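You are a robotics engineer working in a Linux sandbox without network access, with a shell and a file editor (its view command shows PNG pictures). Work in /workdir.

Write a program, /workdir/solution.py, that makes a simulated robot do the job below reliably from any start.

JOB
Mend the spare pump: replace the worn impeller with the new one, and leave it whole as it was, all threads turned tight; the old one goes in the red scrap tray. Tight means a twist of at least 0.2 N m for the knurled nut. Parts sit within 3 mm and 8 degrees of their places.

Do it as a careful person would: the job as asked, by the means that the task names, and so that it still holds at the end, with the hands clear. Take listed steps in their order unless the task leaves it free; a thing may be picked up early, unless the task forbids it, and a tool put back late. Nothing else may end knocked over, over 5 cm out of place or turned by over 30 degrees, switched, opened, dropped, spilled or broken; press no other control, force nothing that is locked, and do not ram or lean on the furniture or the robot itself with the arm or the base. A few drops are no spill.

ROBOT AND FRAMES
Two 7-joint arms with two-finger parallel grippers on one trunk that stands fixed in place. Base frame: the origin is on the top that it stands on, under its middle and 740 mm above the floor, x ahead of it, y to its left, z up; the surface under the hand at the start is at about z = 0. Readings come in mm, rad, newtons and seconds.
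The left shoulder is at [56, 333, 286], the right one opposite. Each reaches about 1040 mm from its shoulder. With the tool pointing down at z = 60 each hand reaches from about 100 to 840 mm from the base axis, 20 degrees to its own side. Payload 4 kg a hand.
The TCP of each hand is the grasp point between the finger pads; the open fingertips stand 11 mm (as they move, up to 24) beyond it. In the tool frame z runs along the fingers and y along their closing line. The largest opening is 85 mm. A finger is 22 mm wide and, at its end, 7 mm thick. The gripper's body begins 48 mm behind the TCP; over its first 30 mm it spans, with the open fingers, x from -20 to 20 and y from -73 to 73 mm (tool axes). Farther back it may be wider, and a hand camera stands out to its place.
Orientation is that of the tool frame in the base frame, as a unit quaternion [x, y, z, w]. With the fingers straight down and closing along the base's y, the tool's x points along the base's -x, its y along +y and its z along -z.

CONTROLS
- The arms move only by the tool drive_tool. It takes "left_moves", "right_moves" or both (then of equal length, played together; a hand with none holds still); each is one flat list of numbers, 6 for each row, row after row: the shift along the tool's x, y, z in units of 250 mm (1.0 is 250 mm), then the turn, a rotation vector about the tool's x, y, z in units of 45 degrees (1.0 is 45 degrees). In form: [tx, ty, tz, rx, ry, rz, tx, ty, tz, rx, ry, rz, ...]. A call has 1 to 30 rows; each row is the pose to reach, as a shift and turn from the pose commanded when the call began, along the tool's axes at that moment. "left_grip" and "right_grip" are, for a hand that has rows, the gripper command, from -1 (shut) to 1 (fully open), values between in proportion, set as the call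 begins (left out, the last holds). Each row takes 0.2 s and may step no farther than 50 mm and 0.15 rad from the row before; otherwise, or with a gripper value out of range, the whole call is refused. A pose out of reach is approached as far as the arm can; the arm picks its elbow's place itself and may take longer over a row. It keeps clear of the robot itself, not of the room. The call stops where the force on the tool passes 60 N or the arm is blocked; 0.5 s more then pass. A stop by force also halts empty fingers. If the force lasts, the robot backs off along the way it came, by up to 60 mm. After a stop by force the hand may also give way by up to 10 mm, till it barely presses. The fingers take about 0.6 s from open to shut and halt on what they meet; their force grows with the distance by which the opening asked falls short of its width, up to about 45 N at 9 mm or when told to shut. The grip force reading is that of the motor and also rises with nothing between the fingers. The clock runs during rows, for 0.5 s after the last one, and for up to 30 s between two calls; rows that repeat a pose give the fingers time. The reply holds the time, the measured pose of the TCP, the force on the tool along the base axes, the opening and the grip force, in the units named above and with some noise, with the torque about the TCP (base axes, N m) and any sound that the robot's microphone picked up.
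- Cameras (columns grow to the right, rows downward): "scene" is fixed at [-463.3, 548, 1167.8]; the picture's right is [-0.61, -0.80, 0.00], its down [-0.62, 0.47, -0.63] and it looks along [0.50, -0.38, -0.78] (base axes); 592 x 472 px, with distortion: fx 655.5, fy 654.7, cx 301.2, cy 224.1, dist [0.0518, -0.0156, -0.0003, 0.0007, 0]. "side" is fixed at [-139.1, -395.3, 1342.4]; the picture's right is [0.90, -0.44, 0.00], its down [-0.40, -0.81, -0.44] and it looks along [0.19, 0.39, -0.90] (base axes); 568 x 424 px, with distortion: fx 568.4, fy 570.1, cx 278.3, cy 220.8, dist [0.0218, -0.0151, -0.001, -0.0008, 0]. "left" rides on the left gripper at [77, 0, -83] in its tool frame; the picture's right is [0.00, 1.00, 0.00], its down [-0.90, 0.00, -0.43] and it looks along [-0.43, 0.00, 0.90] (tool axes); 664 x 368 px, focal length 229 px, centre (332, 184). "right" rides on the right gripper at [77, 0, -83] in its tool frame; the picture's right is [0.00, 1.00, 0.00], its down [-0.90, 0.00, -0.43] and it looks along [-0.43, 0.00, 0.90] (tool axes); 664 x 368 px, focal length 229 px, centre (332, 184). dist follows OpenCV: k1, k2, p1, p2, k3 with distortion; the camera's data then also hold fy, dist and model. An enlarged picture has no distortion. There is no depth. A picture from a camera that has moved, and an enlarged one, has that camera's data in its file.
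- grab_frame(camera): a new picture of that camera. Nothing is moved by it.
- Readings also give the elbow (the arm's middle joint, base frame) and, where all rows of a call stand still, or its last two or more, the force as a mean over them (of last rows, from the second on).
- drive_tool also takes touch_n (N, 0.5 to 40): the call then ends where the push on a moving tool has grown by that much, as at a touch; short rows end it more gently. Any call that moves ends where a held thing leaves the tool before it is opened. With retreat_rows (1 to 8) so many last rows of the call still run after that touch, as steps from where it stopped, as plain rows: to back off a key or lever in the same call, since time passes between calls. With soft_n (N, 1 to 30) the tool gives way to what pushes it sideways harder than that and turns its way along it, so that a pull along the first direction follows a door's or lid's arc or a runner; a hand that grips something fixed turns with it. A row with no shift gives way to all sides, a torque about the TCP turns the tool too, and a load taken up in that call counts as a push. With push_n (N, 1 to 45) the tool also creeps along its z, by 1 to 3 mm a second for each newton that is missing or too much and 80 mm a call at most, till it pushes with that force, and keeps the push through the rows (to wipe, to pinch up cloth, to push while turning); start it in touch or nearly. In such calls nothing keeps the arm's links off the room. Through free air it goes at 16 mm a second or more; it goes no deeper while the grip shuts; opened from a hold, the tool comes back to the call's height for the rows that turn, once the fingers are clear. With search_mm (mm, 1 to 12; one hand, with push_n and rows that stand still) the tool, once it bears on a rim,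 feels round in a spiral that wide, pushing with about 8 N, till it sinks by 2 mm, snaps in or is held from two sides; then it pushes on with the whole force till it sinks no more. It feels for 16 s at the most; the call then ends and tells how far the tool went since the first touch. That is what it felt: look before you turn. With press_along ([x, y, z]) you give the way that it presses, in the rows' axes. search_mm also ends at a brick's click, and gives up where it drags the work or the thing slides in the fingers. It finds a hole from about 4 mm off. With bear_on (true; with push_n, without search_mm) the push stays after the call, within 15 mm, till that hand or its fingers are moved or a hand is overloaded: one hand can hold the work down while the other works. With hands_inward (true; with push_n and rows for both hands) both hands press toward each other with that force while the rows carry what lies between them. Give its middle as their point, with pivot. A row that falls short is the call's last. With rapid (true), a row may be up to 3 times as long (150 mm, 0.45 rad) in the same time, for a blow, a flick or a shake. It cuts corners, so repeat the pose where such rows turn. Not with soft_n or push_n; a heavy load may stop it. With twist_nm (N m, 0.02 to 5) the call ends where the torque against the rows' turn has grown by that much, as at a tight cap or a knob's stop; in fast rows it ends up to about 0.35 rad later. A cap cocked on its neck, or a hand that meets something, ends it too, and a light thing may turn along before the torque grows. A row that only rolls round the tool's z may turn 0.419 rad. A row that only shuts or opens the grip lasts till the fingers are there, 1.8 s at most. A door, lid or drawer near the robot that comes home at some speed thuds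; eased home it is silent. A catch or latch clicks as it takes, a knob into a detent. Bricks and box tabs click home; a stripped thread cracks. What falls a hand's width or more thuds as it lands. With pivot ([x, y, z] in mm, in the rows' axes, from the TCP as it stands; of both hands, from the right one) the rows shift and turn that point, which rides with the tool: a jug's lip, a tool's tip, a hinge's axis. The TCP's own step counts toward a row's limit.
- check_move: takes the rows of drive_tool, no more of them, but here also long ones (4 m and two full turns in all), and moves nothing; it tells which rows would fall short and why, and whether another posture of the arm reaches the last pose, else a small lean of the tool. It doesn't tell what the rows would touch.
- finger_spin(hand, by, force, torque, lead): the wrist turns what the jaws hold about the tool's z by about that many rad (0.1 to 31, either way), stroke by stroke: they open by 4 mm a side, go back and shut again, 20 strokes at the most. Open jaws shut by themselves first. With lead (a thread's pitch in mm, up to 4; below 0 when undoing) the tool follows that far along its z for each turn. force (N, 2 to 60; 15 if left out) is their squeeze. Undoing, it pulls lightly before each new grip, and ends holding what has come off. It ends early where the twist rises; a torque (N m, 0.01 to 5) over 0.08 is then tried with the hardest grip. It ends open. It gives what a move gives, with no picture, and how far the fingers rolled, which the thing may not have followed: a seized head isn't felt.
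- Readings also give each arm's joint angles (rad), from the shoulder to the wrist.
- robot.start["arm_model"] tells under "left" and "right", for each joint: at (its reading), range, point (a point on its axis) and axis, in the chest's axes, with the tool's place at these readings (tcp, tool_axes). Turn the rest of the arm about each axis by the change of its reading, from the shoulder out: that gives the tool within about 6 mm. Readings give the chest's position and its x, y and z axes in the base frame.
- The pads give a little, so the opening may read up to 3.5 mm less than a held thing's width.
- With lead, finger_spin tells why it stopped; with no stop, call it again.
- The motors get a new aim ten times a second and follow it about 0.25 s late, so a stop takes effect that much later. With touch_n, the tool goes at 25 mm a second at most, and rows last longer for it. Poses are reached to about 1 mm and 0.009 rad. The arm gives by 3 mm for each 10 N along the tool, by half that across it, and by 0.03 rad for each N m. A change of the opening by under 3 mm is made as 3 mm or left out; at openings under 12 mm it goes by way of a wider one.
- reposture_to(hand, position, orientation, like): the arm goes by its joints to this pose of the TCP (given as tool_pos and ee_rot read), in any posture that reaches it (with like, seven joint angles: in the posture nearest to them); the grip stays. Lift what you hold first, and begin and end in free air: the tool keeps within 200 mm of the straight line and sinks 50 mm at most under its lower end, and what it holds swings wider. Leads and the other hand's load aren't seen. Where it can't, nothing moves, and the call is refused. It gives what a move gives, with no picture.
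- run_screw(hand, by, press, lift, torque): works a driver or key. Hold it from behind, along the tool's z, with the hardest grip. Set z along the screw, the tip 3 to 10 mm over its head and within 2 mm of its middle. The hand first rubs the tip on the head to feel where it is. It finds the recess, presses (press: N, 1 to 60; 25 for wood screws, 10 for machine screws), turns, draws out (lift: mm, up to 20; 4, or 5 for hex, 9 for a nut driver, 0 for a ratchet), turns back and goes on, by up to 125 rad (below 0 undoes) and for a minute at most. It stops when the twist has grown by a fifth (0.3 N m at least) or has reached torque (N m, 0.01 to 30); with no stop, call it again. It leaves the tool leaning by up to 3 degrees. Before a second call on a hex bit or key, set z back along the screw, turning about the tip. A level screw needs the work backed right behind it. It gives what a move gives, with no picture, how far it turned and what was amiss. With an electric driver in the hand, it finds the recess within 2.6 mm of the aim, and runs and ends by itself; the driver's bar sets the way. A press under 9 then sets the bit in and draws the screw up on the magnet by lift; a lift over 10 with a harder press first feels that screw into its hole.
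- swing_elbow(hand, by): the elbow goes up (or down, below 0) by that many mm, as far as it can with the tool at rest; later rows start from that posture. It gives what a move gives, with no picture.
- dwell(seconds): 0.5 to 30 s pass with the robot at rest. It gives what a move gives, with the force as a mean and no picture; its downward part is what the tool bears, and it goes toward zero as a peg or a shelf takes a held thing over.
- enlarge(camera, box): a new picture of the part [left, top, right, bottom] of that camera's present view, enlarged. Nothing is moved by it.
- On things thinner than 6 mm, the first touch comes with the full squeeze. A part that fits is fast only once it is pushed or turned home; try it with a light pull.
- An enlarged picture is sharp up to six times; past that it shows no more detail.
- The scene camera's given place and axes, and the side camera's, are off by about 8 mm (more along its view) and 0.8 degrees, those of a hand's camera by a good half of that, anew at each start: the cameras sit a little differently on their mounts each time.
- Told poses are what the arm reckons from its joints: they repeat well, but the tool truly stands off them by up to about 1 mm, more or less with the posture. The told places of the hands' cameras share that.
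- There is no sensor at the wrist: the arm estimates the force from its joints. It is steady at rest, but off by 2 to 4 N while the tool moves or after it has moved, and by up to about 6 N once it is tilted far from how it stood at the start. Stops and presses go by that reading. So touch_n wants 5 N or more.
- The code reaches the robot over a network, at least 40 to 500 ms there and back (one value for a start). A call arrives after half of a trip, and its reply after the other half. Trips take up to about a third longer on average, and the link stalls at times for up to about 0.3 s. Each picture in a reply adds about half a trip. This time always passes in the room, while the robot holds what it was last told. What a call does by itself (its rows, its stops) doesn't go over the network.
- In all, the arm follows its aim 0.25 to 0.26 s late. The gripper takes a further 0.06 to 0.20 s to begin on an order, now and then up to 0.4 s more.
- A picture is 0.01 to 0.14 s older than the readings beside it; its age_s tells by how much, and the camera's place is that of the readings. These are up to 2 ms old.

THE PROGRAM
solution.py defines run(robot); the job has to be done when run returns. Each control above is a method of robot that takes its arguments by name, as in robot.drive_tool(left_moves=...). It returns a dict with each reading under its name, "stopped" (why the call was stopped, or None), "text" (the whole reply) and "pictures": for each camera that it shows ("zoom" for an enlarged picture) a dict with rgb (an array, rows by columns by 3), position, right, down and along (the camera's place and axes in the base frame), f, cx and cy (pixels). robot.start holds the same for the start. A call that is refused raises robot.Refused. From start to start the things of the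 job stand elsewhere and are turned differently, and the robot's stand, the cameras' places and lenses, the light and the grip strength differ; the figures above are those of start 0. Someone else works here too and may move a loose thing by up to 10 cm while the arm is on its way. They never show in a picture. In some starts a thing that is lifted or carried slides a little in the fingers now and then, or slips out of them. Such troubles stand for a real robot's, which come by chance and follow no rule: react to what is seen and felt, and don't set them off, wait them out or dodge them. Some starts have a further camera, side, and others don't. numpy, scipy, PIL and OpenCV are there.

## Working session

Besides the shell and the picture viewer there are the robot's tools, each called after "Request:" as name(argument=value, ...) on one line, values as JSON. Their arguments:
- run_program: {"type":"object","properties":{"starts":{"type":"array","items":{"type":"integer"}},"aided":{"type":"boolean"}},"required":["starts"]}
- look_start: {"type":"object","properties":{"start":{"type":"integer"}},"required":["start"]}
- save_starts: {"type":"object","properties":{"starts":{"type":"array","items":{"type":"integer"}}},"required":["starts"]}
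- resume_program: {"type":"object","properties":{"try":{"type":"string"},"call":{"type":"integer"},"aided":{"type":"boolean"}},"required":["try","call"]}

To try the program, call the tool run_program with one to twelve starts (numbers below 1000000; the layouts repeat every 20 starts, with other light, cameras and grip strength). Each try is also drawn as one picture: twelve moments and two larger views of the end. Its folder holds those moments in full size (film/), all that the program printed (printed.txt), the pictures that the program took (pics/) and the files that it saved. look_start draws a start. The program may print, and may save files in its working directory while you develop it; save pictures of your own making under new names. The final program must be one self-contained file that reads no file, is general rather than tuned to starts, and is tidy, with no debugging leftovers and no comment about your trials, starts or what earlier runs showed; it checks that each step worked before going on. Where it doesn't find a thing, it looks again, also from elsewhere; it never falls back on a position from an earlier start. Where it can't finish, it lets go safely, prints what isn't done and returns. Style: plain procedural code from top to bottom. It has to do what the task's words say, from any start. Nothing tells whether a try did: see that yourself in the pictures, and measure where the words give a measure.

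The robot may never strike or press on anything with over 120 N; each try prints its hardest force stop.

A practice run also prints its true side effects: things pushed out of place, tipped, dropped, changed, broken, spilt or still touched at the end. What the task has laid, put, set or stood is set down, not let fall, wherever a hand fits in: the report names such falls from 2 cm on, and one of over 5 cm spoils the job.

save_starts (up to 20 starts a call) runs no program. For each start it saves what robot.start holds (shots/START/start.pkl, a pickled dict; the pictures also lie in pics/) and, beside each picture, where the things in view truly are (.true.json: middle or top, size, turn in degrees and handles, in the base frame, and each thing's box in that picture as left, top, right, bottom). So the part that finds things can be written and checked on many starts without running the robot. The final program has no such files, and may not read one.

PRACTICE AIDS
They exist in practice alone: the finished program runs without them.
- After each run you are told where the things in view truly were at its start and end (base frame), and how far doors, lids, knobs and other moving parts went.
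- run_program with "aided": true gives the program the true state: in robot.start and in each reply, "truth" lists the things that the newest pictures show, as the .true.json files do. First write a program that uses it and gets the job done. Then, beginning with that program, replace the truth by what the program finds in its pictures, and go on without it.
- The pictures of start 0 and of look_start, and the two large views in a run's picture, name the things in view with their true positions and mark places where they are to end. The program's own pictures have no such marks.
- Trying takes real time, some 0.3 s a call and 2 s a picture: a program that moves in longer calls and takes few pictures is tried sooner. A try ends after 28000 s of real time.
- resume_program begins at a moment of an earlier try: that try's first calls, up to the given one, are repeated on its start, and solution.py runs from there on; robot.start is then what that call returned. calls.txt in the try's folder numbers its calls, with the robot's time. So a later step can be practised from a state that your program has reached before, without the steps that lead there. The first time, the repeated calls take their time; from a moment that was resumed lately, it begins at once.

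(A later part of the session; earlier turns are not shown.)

```bash
cd /workdir && sed -n 421,900p dev/core.py
```

```text
        outside = (np.abs(grid((0, 0), 30, CELL, 0.0) @ spun(yaw))[..., :2] - TRAY.half_size).max(-1)
        scores = [cv2.filter2D(image, -1, mask / mask.sum(), borderType=cv2.BORDER_CONSTANT)
                  for image, mask in ((votes, outside < 0), (votes.clip(0), (outside > 4) & (outside < 24)))]
        score = scores[0] - scores[1]
        if score.max() > best:
            best, pose = score.max(), np.array([*points[np.unravel_index(score.argmax(), score.shape)][:2], 0, yaw])
    return pose


def measure(arm, thing, guess, reach=6.0, free_height=False):
    """The thing's pose from a close picture of the guessed place, or None if it isn't there."""
    shape = thing.shape
    view = look(arm, guess, shape.radius + reach, shape.height)
    pose, score = fit(view, shape, guess, reach, free_height)
    if score < GOOD_FIT or thing.colour not in (None, colour_of(arm, view, shape, pose)):
        return None
    return pose


# ---------------------------------------------------------------- the bench

def room(job, points, but=None):
    """Distance from the known things."""
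    gaps = [apart(points, thing.pose) - thing.shape.radius
            for thing in job.things if thing.pose is not None and thing is not but]
    if job.pump.pose is not None:
        x, y, _ = np.moveaxis((points - job.pump.pose[:3]) @ spun(job.pump.pose[3]), -1, 0)
        gaps.append(np.hypot(np.maximum(np.abs(x - 60) - 130, 0), np.maximum(np.abs(y) - 68, 0)))
    return np.min(gaps + [np.full(points.shape[:-1], 1000.0)], axis=0)


def robot_room(job, points):
    """Distance from the arms' feet and the post between them."""
    return np.min([apart(points, foot) for foot in [(0, 0)] + [arm.foot for arm in job.arms]], axis=0) - 55


def update_map(job, arm, view):
    """Note where the bench top is bare; right under the hand the new picture alone counts."""
    top = sample(view, cv2.GaussianBlur(view.rgb.astype(np.float32), (0, 0), 0.8), MAP)
    light, red, yellow = tint(top, arm.wood)
    slope = np.sqrt(sum(cv2.Scharr(np.log(top + 8), -1, i, 1 - i) ** 2 for i in (0, 1)).mean(2)) / 32
    marked = (np.hypot(red / 0.14, yellow / 0.25) > 1) | (slope > 0.08) | (light < -1.2)
    marked = binary_opening(binary_dilation(marked, iterations=1), np.ones((4, 4)))
    seen = visible(view, MAP) & (apart(MAP, view.at) < 600)
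    job.bare[seen & (apart(MAP, view.tool[0]) < 150)] = False
    job.bare |= seen & ~binary_dilation(marked, iterations=2)
    update_clearance(job)


def update_clearance(job):
    """Whatever is neither bare nor a known thing nor the robot's own ground may be tall."""
    job.bare |= room(job, MAP) < 35
    tall = binary_opening(~job.bare & (MAP[..., 0] > 130), np.ones((4, 4)))
    job.clearance = distance_transform_edt(~tall) * CELL


def clearance(job, points):
    cells = np.round((np.asarray(points)[..., :2] - MAP[0, 0, :2]) / CELL).astype(int)
    cells = cells.clip(0, np.array(job.clearance.shape) - 1)
    return job.clearance[cells[..., 0], cells[..., 1]]


def high_over(arm, p):
    distance = np.clip(apart(p, arm.foot), 180, reach_limits(HIGH_Z)[1])
    return np.array([*(arm.foot + distance * heading(bearing(arm, p))), HIGH_Z])


def low_way_is_clear(job, arm, p):
    share = np.linspace(0, 1, 25)
    distance, angle, z = (a + share * (b - a) for a, b in zip(
        *[(apart(end, arm.foot), bearing(arm, end), end[2]) for end in (arm.p, p)]))
    gaps = clearance(job, arm.foot + (distance * heading(angle)).T)
    low = z < HIGH_Z - 20
    ends = [gaps[k] - 10 for k in (0, -1) if low[k]]
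    return (gaps[low] >= max(min([115] + ends), 50)).all()


def travel(job, arm, p, yaw=None, lean=0.0):
    """Go to a pose at carrying height or above, over the top of whatever is in the way."""
    for other in job.arms:
        if other is not arm and not other.parked:
            park(job, other)
    yaw = easy_yaw(arm, p) if yaw is None else yaw
    if arm.p[2] < CARRY_Z - 5:
        go_to_height(arm, CARRY_Z)
    if apart(p, arm.p) > 40 and not low_way_is_clear(job, arm, p):
        if arm.p[2] < HIGH_Z - 5:
            hop(arm, high_over(arm, arm.p), arm.yaw, arm.lean)
        if p[2] < HIGH_Z - 5:
            hop(arm, high_over(arm, p), yaw, lean)
    hop(arm, p, yaw, lean)


def park(job, arm):
    """Put the hand high up at its own side."""
    if arm.p[2] < CARRY_Z - 5:
        go_to_height(arm, CARRY_Z)
    if arm.p[2] < HIGH_Z - 5:
        hop(arm, high_over(arm, arm.p), arm.yaw, arm.lean)
    place = [*(arm.foot + 250 * heading(arm.side * np.pi / 3)), 450]
    hop(arm, place, easy_yaw(arm, place))
    arm.parked = True


def overview(job, arm, p, yaw=None):
    """Look down on a place from high up."""
    travel(job, arm, high_over(arm, p), yaw)
    view = look(arm)
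    if arm.wood is None:
        arm.wood = wood_colour(view)
    update_map(job, arm, view)
    return view


def recognise(job, arm, thing, view, centre, reach):
    """Try the likeliest places in a wide picture, each with a close one."""
    if thing is job.tray:
        pose = see_tray(arm, view, centre, reach)
        thing.pose = thing.pose if pose is None else pose
        return pose is not None
    others = [other.pose for other in job.things if other is not thing and other.pose is not None
              and other.shape is thing.shape]
    yaw = 0.0 if thing.pose is None else thing.pose[3]
    guesses, step = search(view, thing.shape, np.array([*centre[:2], 0, yaw]), reach, count=4)
    for guess in guesses:
        if any(apart(guess, other) < 10 for other in others):
            continue
        pose = measure(arm, thing, guess, 3 + 2 * step, free_height=arm.pump is None)
        if pose is not None and abs(pose[2]) < 25:
            thing.pose = np.array([*pose[:2], 0, pose[3]])
            if thing is job.pump:
                face_motor(arm, view, thing.pose)
            update_clearance(job)
            return True
    return False


def face_motor(arm, view, pose):
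    """Of the pump's three alike-looking turns, take the one that has the blue motor ahead."""
    yaws = pose[3] + PUMP.period * np.arange(3)
    pose[3] = min(yaws, key=lambda yaw: sum(tint_at(arm, view, [*(pose[:2] + 125 * heading(yaw)), 55], 30)))


def find(job, thing):
    """Look for a thing from above: round its last place, then all over the bench."""
    stations = [(p, 0.0) for p in STATIONS[2:] + STATIONS[:2]]
    if thing.pose is not None:
        stations.sort(key=lambda station: apart(station[0], thing.pose))
        stations = [(thing.pose[:2].copy(), turn) for turn in (0.0, 2.0, -2.0)] + stations
    for p, turn in stations:
        arm = min(job.arms, key=lambda a: abs(apart(p, a.foot) - 400) + 150 * a.parked)
        try:
            view = overview(job, arm, p, easy_yaw(arm, p) + turn)
        except job.robot.Refused:
            continue
        if recognise(job, arm, thing, look(arm, [*p, 0, 0], 170), p, 150) or recognise(job, arm, thing, view, p, 350):
            return
    raise Trouble(f'the {thing.name} is nowhere to be seen')


def free_place(job, part, grips):
    """A place on the bench for the part, in reach of all these grips and just seen to be bare."""
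    shape, looked = part.shape, None
    usable = (apart(MAP, job.pump.pose) < 420) & (robot_room(job, MAP) > 110) & (MAP[..., 0] > 150)
    for arm, lean in grips:
        usable &= reaches(arm, MAP, shape.hold - 15, lean) & (apart(MAP, arm.foot) < 650)
    for _ in range(8):
        gap = room(job, MAP, but=part) - max(shape.radius, 30)
        cost = (apart(MAP, job.pump.pose) + 5 * np.maximum(140 - job.clearance, 0) + 8 * np.maximum(45 - gap, 0)
                + sum(np.maximum(330 - apart(MAP, arm.foot), 0) for arm, _ in grips))
        cost[~usable | (gap < 20) | (job.clearance < shape.radius + 40)] = np.inf
        if np.isinf(cost.min()):
            break
        place = MAP[np.unravel_index(cost.argmin(), cost.shape)]
        if looked is not None and apart(place, looked) < 70:
            return np.array([*place, 0])
        overview(job, grips[0][0], place)
        looked = place
    raise Trouble(f'there is no free place for the {part.name}')


# ---------------------------------------------------------------- finding the work

def survey(job):
    for arm in job.arms:
        set_fingers(arm, 85)
        go(arm, [360, arm.side * np.clip(arm.side * arm.p[1], 150, 450), 400])
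        park(job, arm)
    wanted = [job.pump, job.tray, job.new]
    for arm, station in zip(job.arms, STATIONS):
        view = overview(job, arm, station, np.pi)
        for thing in wanted:
            if thing.pose is None:
                recognise(job, arm, thing, view, station, 350)
    for thing in wanted:
        if thing.pose is None:
            find(job, thing)


def calibrate(job, arm):
    """Find how the hand's camera sits, and the pump by this arm's reckoning, from the three nuts
    as seen at several turns and heights of the hand."""
    prior = np.array([4, 4, 8, 0.008, 0.008, 0.008]) / 0.15
    state, sights = np.r_[np.zeros(6), job.pump.pose], []

    def misfit(trial):
        gaps = [on_level(mounted(view, trial[:6]), pixel, NUT.seat + NUT.height)[:2] - stud_pose(trial[6:], k)[:2]
                for view, k, pixel in sights]
        return np.r_[np.ravel(gaps), trial[:6] / prior, trial[8]]

    overview(job, arm, job.pump.pose)
    for z, turns in ((210, (0, 2.1, -2.1)), (125, (-2.4, -0.8, 0.8, 2.4))):
        for turn in turns if reaches(arm, job.pump.pose, z) else ():
            try:
                hop(arm, [*state[6:8], z], easy_yaw(arm, job.pump.pose) + turn)
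            except job.robot.Refused:
                continue
            view = look(arm, np.array([*state[6:8], NUT.seat, 0]), 72 if sights else 95, NUT.height)
            for k in range(3):
                pose, score = fit(view, NUT, stud_pose(state[6:], k), 25 if len(sights) < 6 else 10)
                if score > GOOD_FIT:
                    sights.append((view, k, project(view, pose[:3] + [0, 0, NUT.height])))
            state = least_squares(misfit, state, loss='soft_l1', f_scale=0.3).x
            arm.mount = state[:6]
    if len(sights) >= 7 and np.median(np.abs(misfit(state))) < 0.4:
        arm.pump = state[6:]
    else:
        arm.mount = np.zeros(6)


def locate_work(job):
    survey(job)
    for arm in job.arms[::-1]:
        calibrate(job, arm)
    ready = [arm for arm in job.arms if arm.pump is not None]
    if not ready:
        raise Trouble('the pump could not be measured')
    job.pump.pose = ready[0].pump.copy()
    for part in job.nuts + [job.cover, job.plate, job.worn]:
        part.pose = home(job.pump.pose, part)


def home(pump, part):
    """The part's pose in the pump."""
    if part.shape is NUT:
        return stud_pose(pump, part.stud)
    return np.array([*pump[:2], part.shape.seat, pump[3]])


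# ---------------------------------------------------------------- handling parts

def grips_at(job, shape, pose, upright=False):
    """The (arm, lean) pairs that can hold a part at this pose, the handiest first."""
    arms = sorted(job.arms, key=lambda arm: abs(apart(pose, arm.foot) - 400) + 300 * arm.parked)
    return [(arm, lean) for lean in LEANS[:1 if upright else None] for arm in arms
            if reaches(arm, pose, pose[2] + shape.hold, lean) and (arm.pump is not None or not upright)]


def grip_point(shape, pose, yaw, lean):
    """Where the TCP goes, so that the ends of the pads take the part."""
    lift = shape.hold - 19 + 11 * abs(np.sin(lean))
    return pose[:3] + [0, 0, lift] - 19 * tool_axes(yaw, lean)[:, 2]


def hover(job, arm, part, pose, lean=0.0, yaws=None):
    """Go to carrying height over a pose, turned so that fingers and camera have room below."""
    def crowding(yaw):
        across = np.outer([-1, 1], [*heading(yaw + np.pi / 2), 0])
        fingers = pose[:3] + np.vstack([across * (part.shape.opening / 2 + out) for out in (8, 30)])
        camera = pose[:3] - [*(85 * heading(yaw)), 0]
        cost = np.maximum(70 - min(clearance(job, camera), robot_room(job, camera)), 0)
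        cost += np.maximum(40 - np.minimum(clearance(job, fingers), robot_room(job, fingers)), 0).sum()
        if pose[2] < TRAY_FLOOR:
            cost += np.maximum(20 - room(job, fingers, but=part), 0).sum()
        return cost + 8 * abs(wrap(yaw - easy))

    easy = easy_yaw(arm, pose)
    if yaws is None:
        yaws = [easy] if lean else easy + np.arange(-6, 7) * 0.45
    for yaw in sorted((yaw for yaw in yaws if abs(wrap(yaw - easy)) < 2.9), key=crowding):
        p = grip_point(part.shape, pose, yaw, lean)
        try:
            travel(job, arm, [*p[:2], CARRY_Z], yaw, lean)
        except job.robot.Refused:
            continue
        if can_move(arm, p - arm.p):
            return True
    return False


def grip(job, arm, part, lean):
    """Look at the part, go down and shut the fingers on it. False if it was not where it should be."""
    shape = part.shape
    if not hover(job, arm, part, part.pose, lean):
        raise Trouble(f'the {arm.name} hand has no way to the {part.name}')
    set_fingers(arm, shape.opening)
    pose = measure(arm, part, part.pose, 14)
    if pose is None:
        if not recognise(job, arm, part, look(arm), part.pose, 130):
            find(job, part)
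        return False
    part.pose = pose
    settle(arm, [*grip_point(shape, pose, arm.yaw, lean)[:2], CARRY_Z], within=1.5)
    arrived = go(arm, grip_point(shape, pose, arm.yaw, lean), touch_n=10)
    pose = measure(arm, part, pose) if arrived else None
    if pose is not None:
        part.pose = pose
        settle(arm, grip_point(shape, pose, arm.yaw, lean), within=0.6)
        set_fingers(arm, 0)
        if holds(arm, part):
            arm.load = part
            note_offset(arm, pose)
            return True
        set_fingers(arm, shape.opening)
    go_to_height(arm, CARRY_Z)
    return False


def note_offset(arm, pose):
    yaw = measured_yaw(arm)
    arm.offset = np.array([*((pose[:3] - measured(arm)[0]) @ spun(yaw)), pose[3] - yaw])


def load_pose(arm):
    yaw = measured_yaw(arm)
    return np.array([*(measured(arm)[0] + spun(yaw) @ arm.offset[:3]), arm.offset[3] + yaw])


def look_at_load(arm):
    """Measure how the part sits in the fingers now."""
    part, guess = arm.load, load_pose(arm)
    view = look(arm, guess, part.shape.radius + 8, part.shape.height)
    pose, score = fit(view, part.shape, guess, 8, free_height=True)
    if score > GOOD_FIT:
        note_offset(arm, pose)
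    return score > GOOD_FIT


def tcp_for(arm, pose, z):
    """Where the TCP goes to bring the held part over the pose, with its underside at z."""
    return np.array([*pose[:2], z]) - spun(arm.yaw) @ arm.offset[:3]


def lower(arm, pose, near):
    """Bring the held part down till it touches, slowly from the height near on. Gives its height."""
    if go(arm, tcp_for(arm, pose, near), touch_n=10):
        go(arm, tcp_for(arm, pose, pose[2] - 5), step=2.0, touch_n=6)
    return load_pose(arm)[2]


def let_go(arm):
    part = arm.load
    part.pose = load_pose(arm)
    set_fingers(arm, part.shape.opening)
    go_to_height(arm, CARRY_Z)


def set_down(job, arm, place):
    """Stand the held part on the bench or in the tray."""
    part = arm.load
    if not hover(job, arm, part, place, arm.lean):
        raise Trouble(f'the {arm.name} hand has no way to put the {part.name} down')
    look_at_load(arm)
    if abs(lower(arm, place, place[2] + 10) - place[2]) > 4.5:
        go_to_height(arm, CARRY_Z)
        return False
    let_go(arm)
    part.pose[2] = place[2]
    return True


def put_aside(job, arm, place, grips):
    """Stand the held part at the place, or at another free one if something is in the way."""
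    part = arm.load
    for _ in range(4):
        if set_down(job, arm, place):
            return
        job.bare[apart(MAP, place) < part.shape.radius] = False
        update_clearance(job)
        place = free_place(job, part, grips)
    raise Trouble(f'the {part.name} could not be put down')


def recover(job, part):
    """After a slip, see where the part has come to lie."""
    for arm in job.arms:
        if not arm.parked:
            set_fingers(arm, part.shape.opening)
    find(job, part)


def pick_up(job, part, goal, upright):
    """Grip the part with a hand that also reaches the goal, handing it over by way of the bench
    if need be. Gives that arm."""
    for _ in range(8):
        here, there = grips_at(job, part.shape, part.pose), grips_at(job, part.shape, goal, upright)
        if not here or not there:
            raise Trouble(f'the {part.name} or its place is out of reach')
        both = [pair for pair in here if any(pair[0] is arm and pair[1] == lean for arm, lean in there)]
        arm, lean = (both or here)[0]
        place = None if both else free_place(job, part, [here[0], there[0]])
        if grip(job, arm, part, lean):
            if both:
                return arm
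            put_aside(job, arm, place, [here[0], there[0]])
    raise Trouble(f'the {part.name} could not be picked up')


def in_pump(part):
    return part.pose[2] > part.shape.seat - 10


def take_off(job, part):
    """Take a part off the pump and stand it on the bench."""
    for _ in range(5):
        if not in_pump(part):
            return
        grips = grips_at(job, part.shape, part.pose, upright=True)[:1]
        if not grips:
            raise Trouble(f'the {part.name} is out of reach')
        arm = grips[0][0]
        place = free_place(job, part, grips)
        try:
            if grip(job, arm, part, 0.0):
                if part.shape is NUT:
                    unscrew(arm, part)
                put_aside(job, arm, place, grips)
        except Slipped:
            recover(job, part)
    raise Trouble(f'the {part.name} could not be taken off')


def scrap(job, part):
    """Lay a part in the tray."""
    tray = job.tray
    for _ in range(5):
        try:
            arm = pick_up(job, part, tray.pose + [0, 0, TRAY_FLOOR, 0], upright=False)
            hover(job, arm, part, tray.pose + [0, 0, TRAY_FLOOR, 0], arm.lean)
            for _ in range(3):
                before = tray.pose
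                if not recognise(job, arm, tray, look(arm), tray.pose, 120):
                    break
                if apart(before, tray.pose) < 12:
                    if set_down(job, arm, tray.pose + [0, 0, TRAY_FLOOR, 0]) and measure(arm, part, part.pose) is not None:
                        return
                    break
                hover(job, arm, part, tray.pose + [0, 0, TRAY_FLOOR, 0], arm.lean)
            if arm.load:
                grips = [(arm, arm.lean)]
                put_aside(job, arm, free_place(job, part, grips), grips)
            find(job, tray)
        except Slipped:
            recover(job, part)
    raise Trouble(f'the {part.name} could not be laid in the tray')


def insert(job, arm, part):
    """Lower the held part into its place in the pump. False if it doesn't go home."""
    shape, goal = part.shape, home(arm.pump, part)
    goal[2] += THREAD * (shape is NUT)
    yaws = None
    if shape.period:
        yaws = goal[3] - arm.offset[3] + np.arange(0, 2 * np.pi - 0.1, shape.period)
    if not hover(job, arm, part, goal, yaws=yaws):
        return False
    for _ in range(3):
        look_at_load(arm)
        go(arm, tcp_for(arm, goal, shape.entry + 6), touch_n=10)
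        look_at_load(arm)
        turn = wrap(goal[3] - load_pose(arm)[3], shape.period) if shape.period else 0.0
        go(arm, arm.p, arm.yaw + turn)
        settle(arm, tcp_for(arm, goal, shape.entry))
        if lower(arm, goal, shape.entry - 1) > goal[2] + 2.5:
            drive(arm, np.zeros(3), np.zeros(3), 3, push_n=10, search_mm=4)
        if load_pose(arm)[2] < goal[2] + 2.5:
            return True
        go_to_height(arm, CARRY_Z)
    return False
```

```bash
cd /workdir && cat dev/hooks.py dev/mk.sh && cat dev/replay.py
```

```text
# ======================= development hooks (not part of the final program)
import pickle as _pk, traceback as _tb, copy as _cp
np.set_printoptions(precision=1, suppress=True, linewidth=250, floatmode='fixed')
_D = Record(n=0, truth=[], fits=[], log=open('log.txt', 'w'), depth=0, clock=0, job=None)
def _log(*a):
    print('%4d %6.1f' % (_D.n, _D.clock), ' ' * _D.depth, *a, file=_D.log, flush=True)
def _fmt(p):
    return 'None' if p is None else '[%.1f %.1f %.1f %.1f]' % (*p[:3], np.degrees(wrap(p[3])) if len(p) > 3 else 0)
class _Proxy:
    def __init__(s, r): s._r = r; s.start = r.start; s.Refused = r.Refused
    def __getattr__(s, name):
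        def call(**kw):
            _D.n += 1
            try: rep = getattr(s._r, name)(**kw)
            except s._r.Refused as e:
                _log('REFUSED', name, str(e)[:200], {k: v for k, v in kw.items() if k in ('hand', 'position')}); raise
            _D.clock = rep.get('clock', _D.clock)
            if rep.get('truth'): _D.truth = rep['truth']
            if name == 'check_move':
                if 'every row is in reach' not in rep['text']: _log('check', rep['text'][:220])
            elif name not in ('enlarge', 'grab_frame'):
                h = kw.get('hand') or ('left' if 'left_moves' in kw else 'right')
                R = Rotation.from_quat(rep[h + '_ee_rot']).as_matrix(); j = rep[h + '_joint angles']
                opt = {k: (round(v, 2) if isinstance(v, float) else v) for k, v in kw.items() if not k.endswith('moves') and k not in ('hand', 'position', 'orientation', 'like')}
                mv = kw.get(h + '_moves')
                extra = {k[:60]: str(v)[:110] for k, v in rep.items() if not k.startswith(('left_', 'right_', 'chest', 'left joints', 'right joints', 'stopped in')) and k not in ('text', 'truth', 'pictures', 'clock', 'stopped')}
                _log('.', h[0], name[:5], (np.r_[np.array(mv[-6:-3]) * 250, mv[-1] * 45] if mv else ''), opt or '', '->', np.array(rep[h + '_tool_pos']), 'y%.1f' % np.degrees(np.arctan2(-R[0, 1], R[1, 1])), 'F', np.array(rep[h + '_ft_force']), 'T%.2f' % rep[h + '_wrist_torque'][2], 'w%.1f' % rep[h + '_grip_width'], 'j%.1f/%.1f' % (j[2], j[6]), (rep['stopped'] or '')[:110], extra or '')
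            return rep
        return call
_NAMES = {id(NUT): 'nut', id(COVER): 'cover', id(PLATE): 'plate', id(IMPELLER): 'impeller', id(PUMP): 'plate'}
def _true(shape, pose):
    best = None
    for t in _D.truth:
        if _NAMES[id(shape)] in t['name'] and 'centre' in t:
            c = np.array([*t['centre'][:2], t['foot_top_z'][0], np.radians(t['yaw'] + 90)])
            if shape is COVER: c[:2] += 10 * heading(c[3])
            if best is None or apart(c, pose) < apart(best[0], pose): best = (c, t.get('tilt'))
    return best
_fit = fit
def fit(view, shape, guess, reach, free_height=False):
    pose, score = _fit(view, shape, guess, reach, free_height)
    t = _true(shape, pose); e = ''
    if t:
        d = pose - t[0]; d[3] = wrap(d[3], shape.period) if shape.period else 0
        e = 'err %s tilt %s' % (_fmt(d), t[1])
    _log('fit', _NAMES[id(shape)], 'guess', _fmt(guess), '->', _fmt(pose), 'score %.2f' % score, 'z' * free_height, e)
    arm = min(_D.job.arms, key=lambda a: np.linalg.norm(measured(a)[0] - view.tool[0]))
    _D.fits.append(dict(n=_D.n, shape=[k for k in ('NUT', 'COVER', 'PLATE', 'IMPELLER', 'PUMP') if globals()[k] is shape][0], guess=guess.copy(), reach=reach, free=free_height, pose=pose.copy(), score=score, truth=t, tool=view.tool, opening=view.opening, mount=arm.mount.copy(), wood=arm.wood, held=arm.load is not None))
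    return pose, score
_colour_of = colour_of
def colour_of(arm, view, shape, pose):
    c = _colour_of(arm, view, shape, pose)
    _log('colour', c, '%.2f %.2f %.2f' % tint_at(arm, view, pose[:3] + [0, 0, shape.edges[0, 2]], shape.edges[0, 0]))
    return c
def _traced(name):
    f = globals()[name]
    def g(*a, **k):
        _log('>', name, *[x.name if hasattr(x, 'name') else _fmt(x) if isinstance(x, np.ndarray) and len(x) > 2 else x if isinstance(x, (float, int)) else '' for x in a])
        _D.depth += 1
        try: r = f(*a, **k)
        except Exception as e:
            _log('!', name, repr(e)[:150]); raise
        finally: _D.depth -= 1
        if r is not None: _log('<', name, r.name if hasattr(r, 'name') else _fmt(r) if isinstance(r, np.ndarray) else r)
        if name == 'calibrate': _log('mount', a[1].mount[:3], np.degrees(a[1].mount[3:]), 'pump', _fmt(a[1].pump))
        if name == 'look_at_load': _log('offset', _fmt(a[0].offset))
        if name in ('locate_work', 'take_off', 'scrap', 'put_in', 'screw_down'): _save(name)
        return r
    globals()[name] = g
def _save(tag):
    j = _D.job
    _pk.dump(_D.fits, open('fits.pkl', 'wb'))
    st = dict(n=_D.n, bare=j.bare, clearance=j.clearance, poses=[t.pose for t in [j.pump] + j.things],
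              arms=[{k: v for k, v in vars(a).items() if k not in ('robot', 'load')} for a in j.arms])
    _pk.dump(st, open('state_%04d_%s.pkl' % (_D.n, tag), 'wb'))
for _n in 'locate_work calibrate find recognise free_place grip look_at_load set_down recover pick_up take_off scrap insert put_in unscrew screw_down stroke_ends see_tray park lower'.split():
    if _n in globals(): _traced(_n)
_make_job = make_job
def make_job(robot):
    _D.job = _make_job(robot); return _D.job
_run = run
def run(robot):
    try: _run(_Proxy(robot))
    except Exception:
        _log(_tb.format_exc()); print(_tb.format_exc()[-600:])
    finally:
        if _D.job: _save('end')
        print('calls', _D.n, 'clock', _D.clock)
#!/bin/sh
cd /workdir && cat dev/core.py dev/hooks.py $@ > solution.py && python3 -c "import ast;ast.parse(open('solution.py').read())"
import sys, glob, json, pickle, os; sys.path.insert(0,'/workdir/dev')
import core; from core import *
from vis import show
np.set_printoptions(precision=1, suppress=True, linewidth=200)
def rundir(r): return r if os.path.isdir(r) else glob.glob('/workdir/runs/'+r)[0]
def picture(run, n):
    d=rundir(run)
    calls=[int(l.split()[0]) for l in open(d+'/calls.txt') if l.split()[-1]=='enlarge' or 'enlarge' in l]
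    files=sorted(glob.glob(d+'/pics/*_zoom.png'),key=lambda f:int(os.path.basename(f).split('_')[0]))
    calls=calls[-len(files):]
    b=files[calls.index(n)][:-4]
    j=json.load(open(b+'.json')); j['rgb']=cv2.imread(b+'.png')[...,::-1].copy()
    return j
def view_of(run, f): return make_view(picture(run,f['n']), f['mount'], f['tool'], f['opening'])
def fits(run): return pickle.load(open(rundir(run)+'/fits.pkl','rb'))
def overlay(v, shape, poses, text='', gamma=.7):
    im=(255*(v.rgb/255.)**gamma).astype(np.uint8).copy()
    for pose,c in zip(poses,((0,255,0),(255,0,255))):
        E=placed(shape.edges,pose)[:,:3]
        for p,ok in zip(project(v,E)-.5,visible(v,E)):
            if np.abs(p).max()<5000: cv2.circle(im,tuple(np.round(p*16).astype(int)),20 if ok else 8,c if ok else (255,0,0),-1,cv2.LINE_AA,4)
    cv2.putText(im,text,(3,16),0,.55,(0,255,255),2); return im
if __name__=='__main__':
    ims=[]
    for a in sys.argv[1:]:
        run,ns=a.split(':'); F=fits(run)
        for n in map(int,ns.split(',')):
            fs=[f for f in F if f['n']==n]
            if not fs:
                im=picture(run,n)['rgb']; cv2.putText(im,'%s %d'%(run,n),(3,16),0,.55,(0,255,255),2); ims.append(im); continue
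            f=fs[0]; ims.append(overlay(view_of(run,f),getattr(core,f['shape']),[f['pose']],'%s %d %.2f'%(run,n,f['score'])))
    show(ims,3,'/workdir/view/s.png')
```

```bash
cd /workdir && sed -n 900,1040p dev/core.py; ls runs; ls runs/015_start10 | head -40
```

```text
def put_in(job, part):
    """Fetch a part from the bench and put it in its place in the pump; gives the arm that did it."""
    for _ in range(6):
        try:
            arm = pick_up(job, part, home(job.pump.pose, part), upright=True)
            came_from = part.pose.copy()
            if not insert(job, arm, part):
                put_aside(job, arm, came_from, [(arm, 0.0)])
                continue
            let_go(arm)
            goal = home(arm.pump, part)
            pose = measure(arm, part, part.pose, free_height=True)
            if pose is not None and apart(pose, goal) < 2.5:
                return arm
        except Slipped:
            recover(job, part)
    raise Trouble(f'the {part.name} could not be put in')


# ---------------------------------------------------------------- the nuts

def stroke_ends(arm):
    """The yaws between which the hand can turn here."""
    return [arm.yaw + next((sign * turn for turn in (2.5, 2.0, 1.5, 1.0, 0.5) if can_move(arm, (0, 0, 0), sign * turn)), 0)
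            for sign in (-1, 1)]


def regrip(arm, nut, yaw, z):
    """Open, turn back and take the nut again, its underside being at z."""
    set_fingers(arm, NUT.opening)
    roll(arm, yaw)
    settle(arm, np.array([*nut.pose[:2], z + NUT.hold]), within=0.8)
    set_fingers(arm, 0)
    if not holds(arm, nut):
        raise Slipped('the nut is not on its stud')


def unscrew(arm, nut):
    """Turn the gripped nut stroke by stroke till it follows a light pull."""
    low, high = stroke_ends(arm)
    middle, turned = arm.yaw, 0.0
    while turned < 80 and high - low > 0.9:
        rise = (high - arm.yaw) / (2 * np.pi) * PITCH
        turned += max(roll(arm, high, rise), 0.5)
        if turned > 25:
            before, z = arm.p[2], measured(arm)[0][2]
            go_to_height(arm, before + 4, step=2.0)
            if measured(arm)[0][2] - z > 2.8:
                arm.load = nut
                note_offset(arm, np.array([*measured(arm)[0] - [0, 0, NUT.hold], 0]))
                go_to_height(arm, CARRY_Z)
                roll(arm, middle)
                return
            go_to_height(arm, before)
        regrip(arm, nut, low, NUT.seat + min(turned / (2 * np.pi) * PITCH, THREAD))
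    raise Trouble('a nut does not come off')


def screw_down(job, arm, nut):
    """Turn a nut that sits on its stud till it is down and tight."""
    nut.pose = home(arm.pump, nut)
    go(arm, nut.pose[:3] + [0, 0, THREAD + NUT.hold], touch_n=10)
    low, high = stroke_ends(arm)
    middle, turned, twist = arm.yaw, 0.0, 0.0
    while turned < 80 and twist < TIGHT:
        regrip(arm, nut, high, NUT.seat + max(THREAD - turned / (2 * np.pi) * PITCH, 0))
        turned += max(-roll(arm, low, (low - high) / (2 * np.pi) * PITCH, twist_nm=0.45), 0.5)
        loaded = reading(arm, 'wrist_torque')[2]
        set_fingers(arm, NUT.opening)
        twist = loaded - reading(arm, 'wrist_torque')[2]
    go_to_height(arm, CARRY_Z)
    roll(arm, middle)
    pose = measure(arm, nut, nut.pose, free_height=True)
    if twist < TIGHT or pose is None or pose[2] > NUT.seat + 2.5:
        raise Trouble('a nut could not be turned tight')


# ---------------------------------------------------------------- the job

def make_job(robot):
    def thing(name, shape, colour=None, **more):
        return Record(name=name, shape=shape, colour=colour, pose=None, **more)

    job = Record(robot=robot, arms=[make_arm(robot, name) for name in ('left', 'right')],
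                 pump=thing('pump', PUMP), tray=thing('scrap tray', TRAY, 'red'),
                 cover=thing('pump cover', COVER), plate=thing('wear plate', PLATE),
                 worn=thing('worn impeller', IMPELLER, 'dull'), new=thing('new impeller', IMPELLER, 'brass'),
                 nuts=[thing('knurled nut', NUT, 'brass', stud=k) for k in range(3)],
                 bare=np.zeros(MAP.shape[:2], bool), clearance=np.zeros(MAP.shape[:2]))
    job.things = [job.tray, job.cover, job.plate, job.worn, job.new] + job.nuts
    return job


def mend(job, to_do):
    locate_work(job)
    for part in job.nuts + [job.cover, job.plate]:
        take_off(job, part)
    to_do.pop(0)
    scrap(job, job.worn)
    to_do.pop(0)
    put_in(job, job.new)
    to_do.pop(0)
    put_in(job, job.plate)
    put_in(job, job.cover)
    to_do.pop(0)
    for nut in job.nuts:
        screw_down(job, put_in(job, nut), nut)
    to_do.pop(0)


def clear_hands(job):
    """Set down whatever is still held and take the hands away."""
    for arm in job.arms:
        try:
            if arm.load:
                grips = [(arm, arm.lean)]
                put_aside(job, arm, free_place(job, arm.load, grips), grips)
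            if not arm.parked:
                set_fingers(arm, max(reading(arm, 'grip_width'), 40))
                park(job, arm)
        except (Trouble, job.robot.Refused) as trouble:
            print(f'The {arm.name} hand could not be cleared: {trouble}')


def run(robot):
    job = make_job(robot)
    to_do = ['open the pump', 'scrap the worn impeller', 'put in the new impeller',
             'put back the wear plate and the cover', 'tighten the nuts']
    try:
        mend(job, to_do)
    except (Trouble, robot.Refused) as trouble:
        print(f'Stopped: {trouble}')
    clear_hands(job)
    print('Not done: ' + '; '.join(to_do) if to_do else 'The pump is mended.')
002_start0
003_start0
004_start10
005_start10
006_start10
007_start10
008_start10
009_start10
010_start10
011_start10
012_start10
013_start10
014_start1
014_start10
014_start11
014_start17
014_start2
014_start3
014_start7
014_start9
015_start10
calls.txt
film
film.png
fits.pkl
log.txt
pics
printed.txt
solution.py
state_0048_locate_work.pkl
state_0124_take_off.pkl
state_0195_take_off.pkl
state_0273_take_off.pkl
state_0296_take_off.pkl
state_0319_take_off.pkl
state_0345_scrap.pkl
state_0373_put_in.pkl
state_0424_put_in.pkl
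state_0450_put_in.pkl
state_0476_put_in.pkl
state_0588_screw_down.pkl
state_0610_put_in.pkl
state_0827_screw_down.pkl
state_0852_put_in.pkl
state_1002_screw_down.pkl
state_1005_end.pkl
```

```bash
cd /workdir && grep -v " \. " runs/015_start10/log.txt | grep -v "colour\|stroke_ends" | awk 'NR<=75' | cut -c1-170
```

```text
   0    0.0  > locate_work 
   2    2.7   > park  left
   5   14.2   > park  right
   8   26.8   > recognise  left pump   350
   9   26.8    fit plate guess [215.7 54.3 0.0 0.0] -> [213.5 52.3 -4.8 -0.4] score 0.78 z err [3.5 2.3 -48.8 -0.4] tilt 0
   9   26.8   < recognise True
   9   26.8   > recognise  left scrap tray   350
   9   26.8    > see_tray left   350
   9   26.8    < see_tray [198.0 -196.0 0.0 0.0]
   9   26.8   < recognise True
   9   26.8   > recognise  left new impeller   350
  10   26.8    fit impeller guess [206.3 278.3 0.0 -15.0] -> [204.9 277.8 -1.0 -47.4] score 0.86 z err [5.9 3.8 -1.0 -0.4] tilt 0
  10   26.8   < recognise True
  10   26.8   > park  left
  13   36.6   > calibrate  right
  17   42.6    fit nut guess [240.9 98.8 56.0 0.0] -> [234.9 94.7 56.0 -0.0] score 0.89  err [-2.1 -2.3 -0.0 0.0] tilt 0
  17   42.6    fit nut guess [159.5 52.7 56.0 0.0] -> [156.9 49.5 56.0 0.0] score 0.78  err [0.9 -0.5 -0.0 0.0] tilt 0
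  17   42.6    fit nut guess [240.2 5.3 56.0 0.0] -> [235.1 4.7 56.0 -0.0] score 0.70  err [-1.9 1.7 -0.0 0.0] tilt 0
  19   49.8    fit nut guess [235.9 95.6 56.0 0.0] -> [237.6 95.1 56.0 -0.0] score 0.89  err [0.6 -1.9 -0.0 0.0] tilt 0
  19   49.8    fit nut guess [155.0 48.8 56.0 0.0] -> [156.9 48.4 56.0 -0.9] score 0.91  err [0.9 -1.6 0.0 0.0] tilt 0
  19   49.8    fit nut guess [236.1 2.1 56.0 0.0] -> [238.1 1.7 56.0 0.0] score 0.77  err [1.1 -1.3 -0.0 0.0] tilt 0
  21   63.0    fit nut guess [237.0 95.9 56.0 0.0] -> [236.4 96.2 56.0 0.0] score 0.87  err [-0.6 -0.8 -0.0 0.0] tilt 0
  21   63.0    fit nut guess [156.0 49.1 56.0 0.0] -> [155.3 49.5 56.0 -3.2] score 0.85  err [-0.7 -0.5 -0.0 0.0] tilt 0
  21   63.0    fit nut guess [237.1 2.4 56.0 0.0] -> [236.5 2.8 56.0 1.5] score 0.89  err [-0.5 -0.2 0.0 0.0] tilt 0
  23   65.0    fit nut guess [236.7 96.1 56.0 0.0] -> [236.7 96.4 56.0 4.2] score 0.86  err [-0.3 -0.6 -0.0 0.0] tilt 0
  23   65.0    fit nut guess [155.8 49.2 56.0 0.0] -> [155.7 49.7 56.0 -1.3] score 0.91  err [-0.3 -0.3 -0.0 0.0] tilt 0
  23   65.0    fit nut guess [236.9 2.6 56.0 0.0] -> [236.8 3.1 56.0 -2.4] score 0.84  err [-0.2 0.1 0.0 0.0] tilt 0
  25   70.7    fit nut guess [236.7 96.1 56.0 0.0] -> [237.2 96.2 56.0 -0.9] score 0.92  err [0.2 -0.8 -0.0 0.0] tilt 0
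  25   70.7    fit nut guess [155.8 49.2 56.0 0.0] -> [156.0 49.2 56.0 -3.8] score 0.89  err [0.0 -0.8 0.0 0.0] tilt 0
  25   70.7    fit nut guess [236.9 2.6 56.0 0.0] -> [237.2 2.5 56.0 0.9] score 0.80  err [0.2 -0.5 -0.0 0.0] tilt 0
  27   76.4    fit nut guess [236.8 96.1 56.0 0.0] -> [236.7 96.0 56.0 0.0] score 0.76  err [-0.3 -1.0 -0.0 0.0] tilt 0
  27   76.4    fit nut guess [155.9 49.2 56.0 0.0] -> [155.7 49.1 56.0 0.4] score 0.86  err [-0.3 -0.9 0.0 0.0] tilt 0
  27   76.4    fit nut guess [236.9 2.6 56.0 0.0] -> [236.8 2.4 56.0 -0.0] score 0.81  err [-0.2 -0.6 -0.0 0.0] tilt 0
  29   82.1    fit nut guess [236.8 96.1 56.0 0.0] -> [236.3 96.3 56.0 0.0] score 0.86  err [-0.7 -0.7 -0.0 0.0] tilt 0
  29   82.1    fit nut guess [155.9 49.2 56.0 0.0] -> [155.7 49.5 56.0 -1.4] score 0.91  err [-0.3 -0.5 -0.0 0.0] tilt 0
  29   82.1    fit nut guess [237.0 2.6 56.0 0.0] -> [237.0 3.1 56.0 0.0] score 0.69  err [-0.0 0.1 -0.0 0.0] tilt 0
  29   82.1   mount [ 0.3 -0.8 -9.0] [-0.3  0.2  0.1] pump [209.8 49.3 0.0 0.1]
  29   82.1   > calibrate  left
  29   82.1    > park  right
  36  102.0    fit nut guess [240.9 98.8 56.0 0.0] -> [242.0 92.0 56.0 -0.0] score 0.84  err [5.0 -5.0 -0.0 0.0] tilt 0
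  36  102.0    fit nut guess [159.5 52.7 56.0 0.0] -> [161.3 45.7 56.0 3.5] score 0.80  err [5.3 -4.3 -0.0 0.0] tilt 0
  36  102.0    fit nut guess [240.2 5.3 56.0 0.0] -> [241.6 -1.0 56.0 -1.8] score 0.86  err [4.6 -4.0 0.0 0.0] tilt 0
  38  109.2    fit nut guess [241.8 92.2 56.0 0.0] -> [236.8 102.4 56.0 -3.9] score 0.91  err [-0.2 5.4 0.0 0.0] tilt 0
  38  109.2    fit nut guess [160.6 45.7 56.0 0.0] -> [155.3 55.8 56.0 -6.0] score 0.91  err [-0.7 5.8 0.0 0.0] tilt 0
  38  109.2    fit nut guess [241.5 -1.4 56.0 0.0] -> [236.4 8.7 56.0 0.0] score 0.84  err [-0.6 5.7 -0.0 0.0] tilt 0
  40  122.4    fit nut guess [236.3 95.8 56.0 0.0] -> [236.3 96.0 56.0 -1.8] score 0.87  err [-0.7 -1.0 0.0 0.0] tilt 0
  40  122.4    fit nut guess [155.1 49.3 56.0 0.0] -> [155.2 49.5 56.0 -0.6] score 0.91  err [-0.8 -0.5 0.0 0.0] tilt 0
  40  122.4    fit nut guess [236.0 2.2 56.0 0.0] -> [236.4 2.3 56.0 -0.0] score 0.85  err [-0.6 -0.7 -0.0 0.0] tilt 0
  42  124.5    fit nut guess [236.5 95.8 56.0 0.0] -> [236.3 95.8 56.0 -0.3] score 0.82  err [-0.7 -1.2 0.0 0.0] tilt 0
  42  124.5    fit nut guess [155.2 49.5 56.0 0.0] -> [155.2 49.6 56.0 -5.0] score 0.90  err [-0.8 -0.4 0.0 0.0] tilt 0
  42  124.5    fit nut guess [235.9 2.2 56.0 0.0] -> [235.8 2.3 56.0 -0.0] score 0.66  err [-1.2 -0.7 -0.0 0.0] tilt 0
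  44  130.2    fit nut guess [236.5 95.7 56.0 0.0] -> [236.9 95.7 56.0 1.5] score 0.88  err [-0.1 -1.3 0.0 0.0] tilt 0
  44  130.2    fit nut guess [155.2 49.5 56.0 0.0] -> [155.8 49.8 56.0 1.8] score 0.92  err [-0.2 -0.2 0.0 0.0] tilt 0
  44  130.2    fit nut guess [235.9 2.2 56.0 0.0] -> [236.4 2.4 56.0 1.2] score 0.88  err [-0.6 -0.6 0.0 0.0] tilt 0
  46  136.0    fit nut guess [236.7 95.7 56.0 0.0] -> [236.9 95.7 56.0 -0.0] score 0.91  err [-0.1 -1.3 -0.0 0.0] tilt 0
  46  136.0    fit nut guess [155.2 49.8 56.0 0.0] -> [155.5 49.9 56.0 -0.7] score 0.87  err [-0.5 -0.1 0.0 0.0] tilt 0
  46  136.0    fit nut guess [235.8 2.2 56.0 0.0] -> [235.9 2.4 56.0 -0.1] score 0.87  err [-1.1 -0.6 0.0 0.0] tilt 0
  48  141.7    fit nut guess [236.8 95.7 56.0 0.0] -> [236.9 95.9 56.0 0.3] score 0.88  err [-0.1 -1.1 0.0 0.0] tilt 0
  48  141.7    fit nut guess [155.3 49.9 56.0 0.0] -> [155.2 50.1 56.0 -2.3] score 0.84  err [-0.8 0.1 0.0 0.0] tilt 0
  48  141.7    fit nut guess [235.7 2.2 56.0 0.0] -> [235.7 2.2 56.0 0.0] score 0.82  err [-1.3 -0.8 -0.0 0.0] tilt 0
  48  141.7   mount [3.4 4.8 1.5] [-0.2 -0.1  0.6] pump [209.3 49.3 0.0 -0.8]
  48  141.7  > take_off  knurled nut
  48  141.7   > free_place  knurled nut 
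  53  155.4   < free_place [368.0 -220.0 0.0 0.0]
  53  155.4   > grip  left knurled nut 0.0
  58  164.3    fit nut guess [236.9 95.7 56.0 0.0] -> [236.1 96.3 56.0 6.5] score 0.89  err [-0.9 -0.7 0.0 0.0] tilt 0
  61  168.2    fit nut guess [236.1 96.3 56.0 6.5] -> [236.5 95.9 56.0 6.6] score 0.85  err [-0.5 -1.1 0.0 0.0] tilt 0
  63  170.6   < grip True
  63  170.6   > unscrew left knurled nut
 115  279.3   > set_down  left [368.0 -220.0 0.0 0.0]
 119  289.2    > look_at_load left
 120  289.2     fit nut guess [367.9 -220.0 110.6 -151.6] -> [366.6 -219.8 110.8 -153.6] score 0.82 z err [-1.4 -0.8 0.8 0.0] tilt 1
 120  289.2    < look_at_load True
 120  289.2    offset [0.8 1.0 -26.8 87.2]
 120  289.2    > lower left [368.0 -220.0 0.0 0.0] 10.0
```

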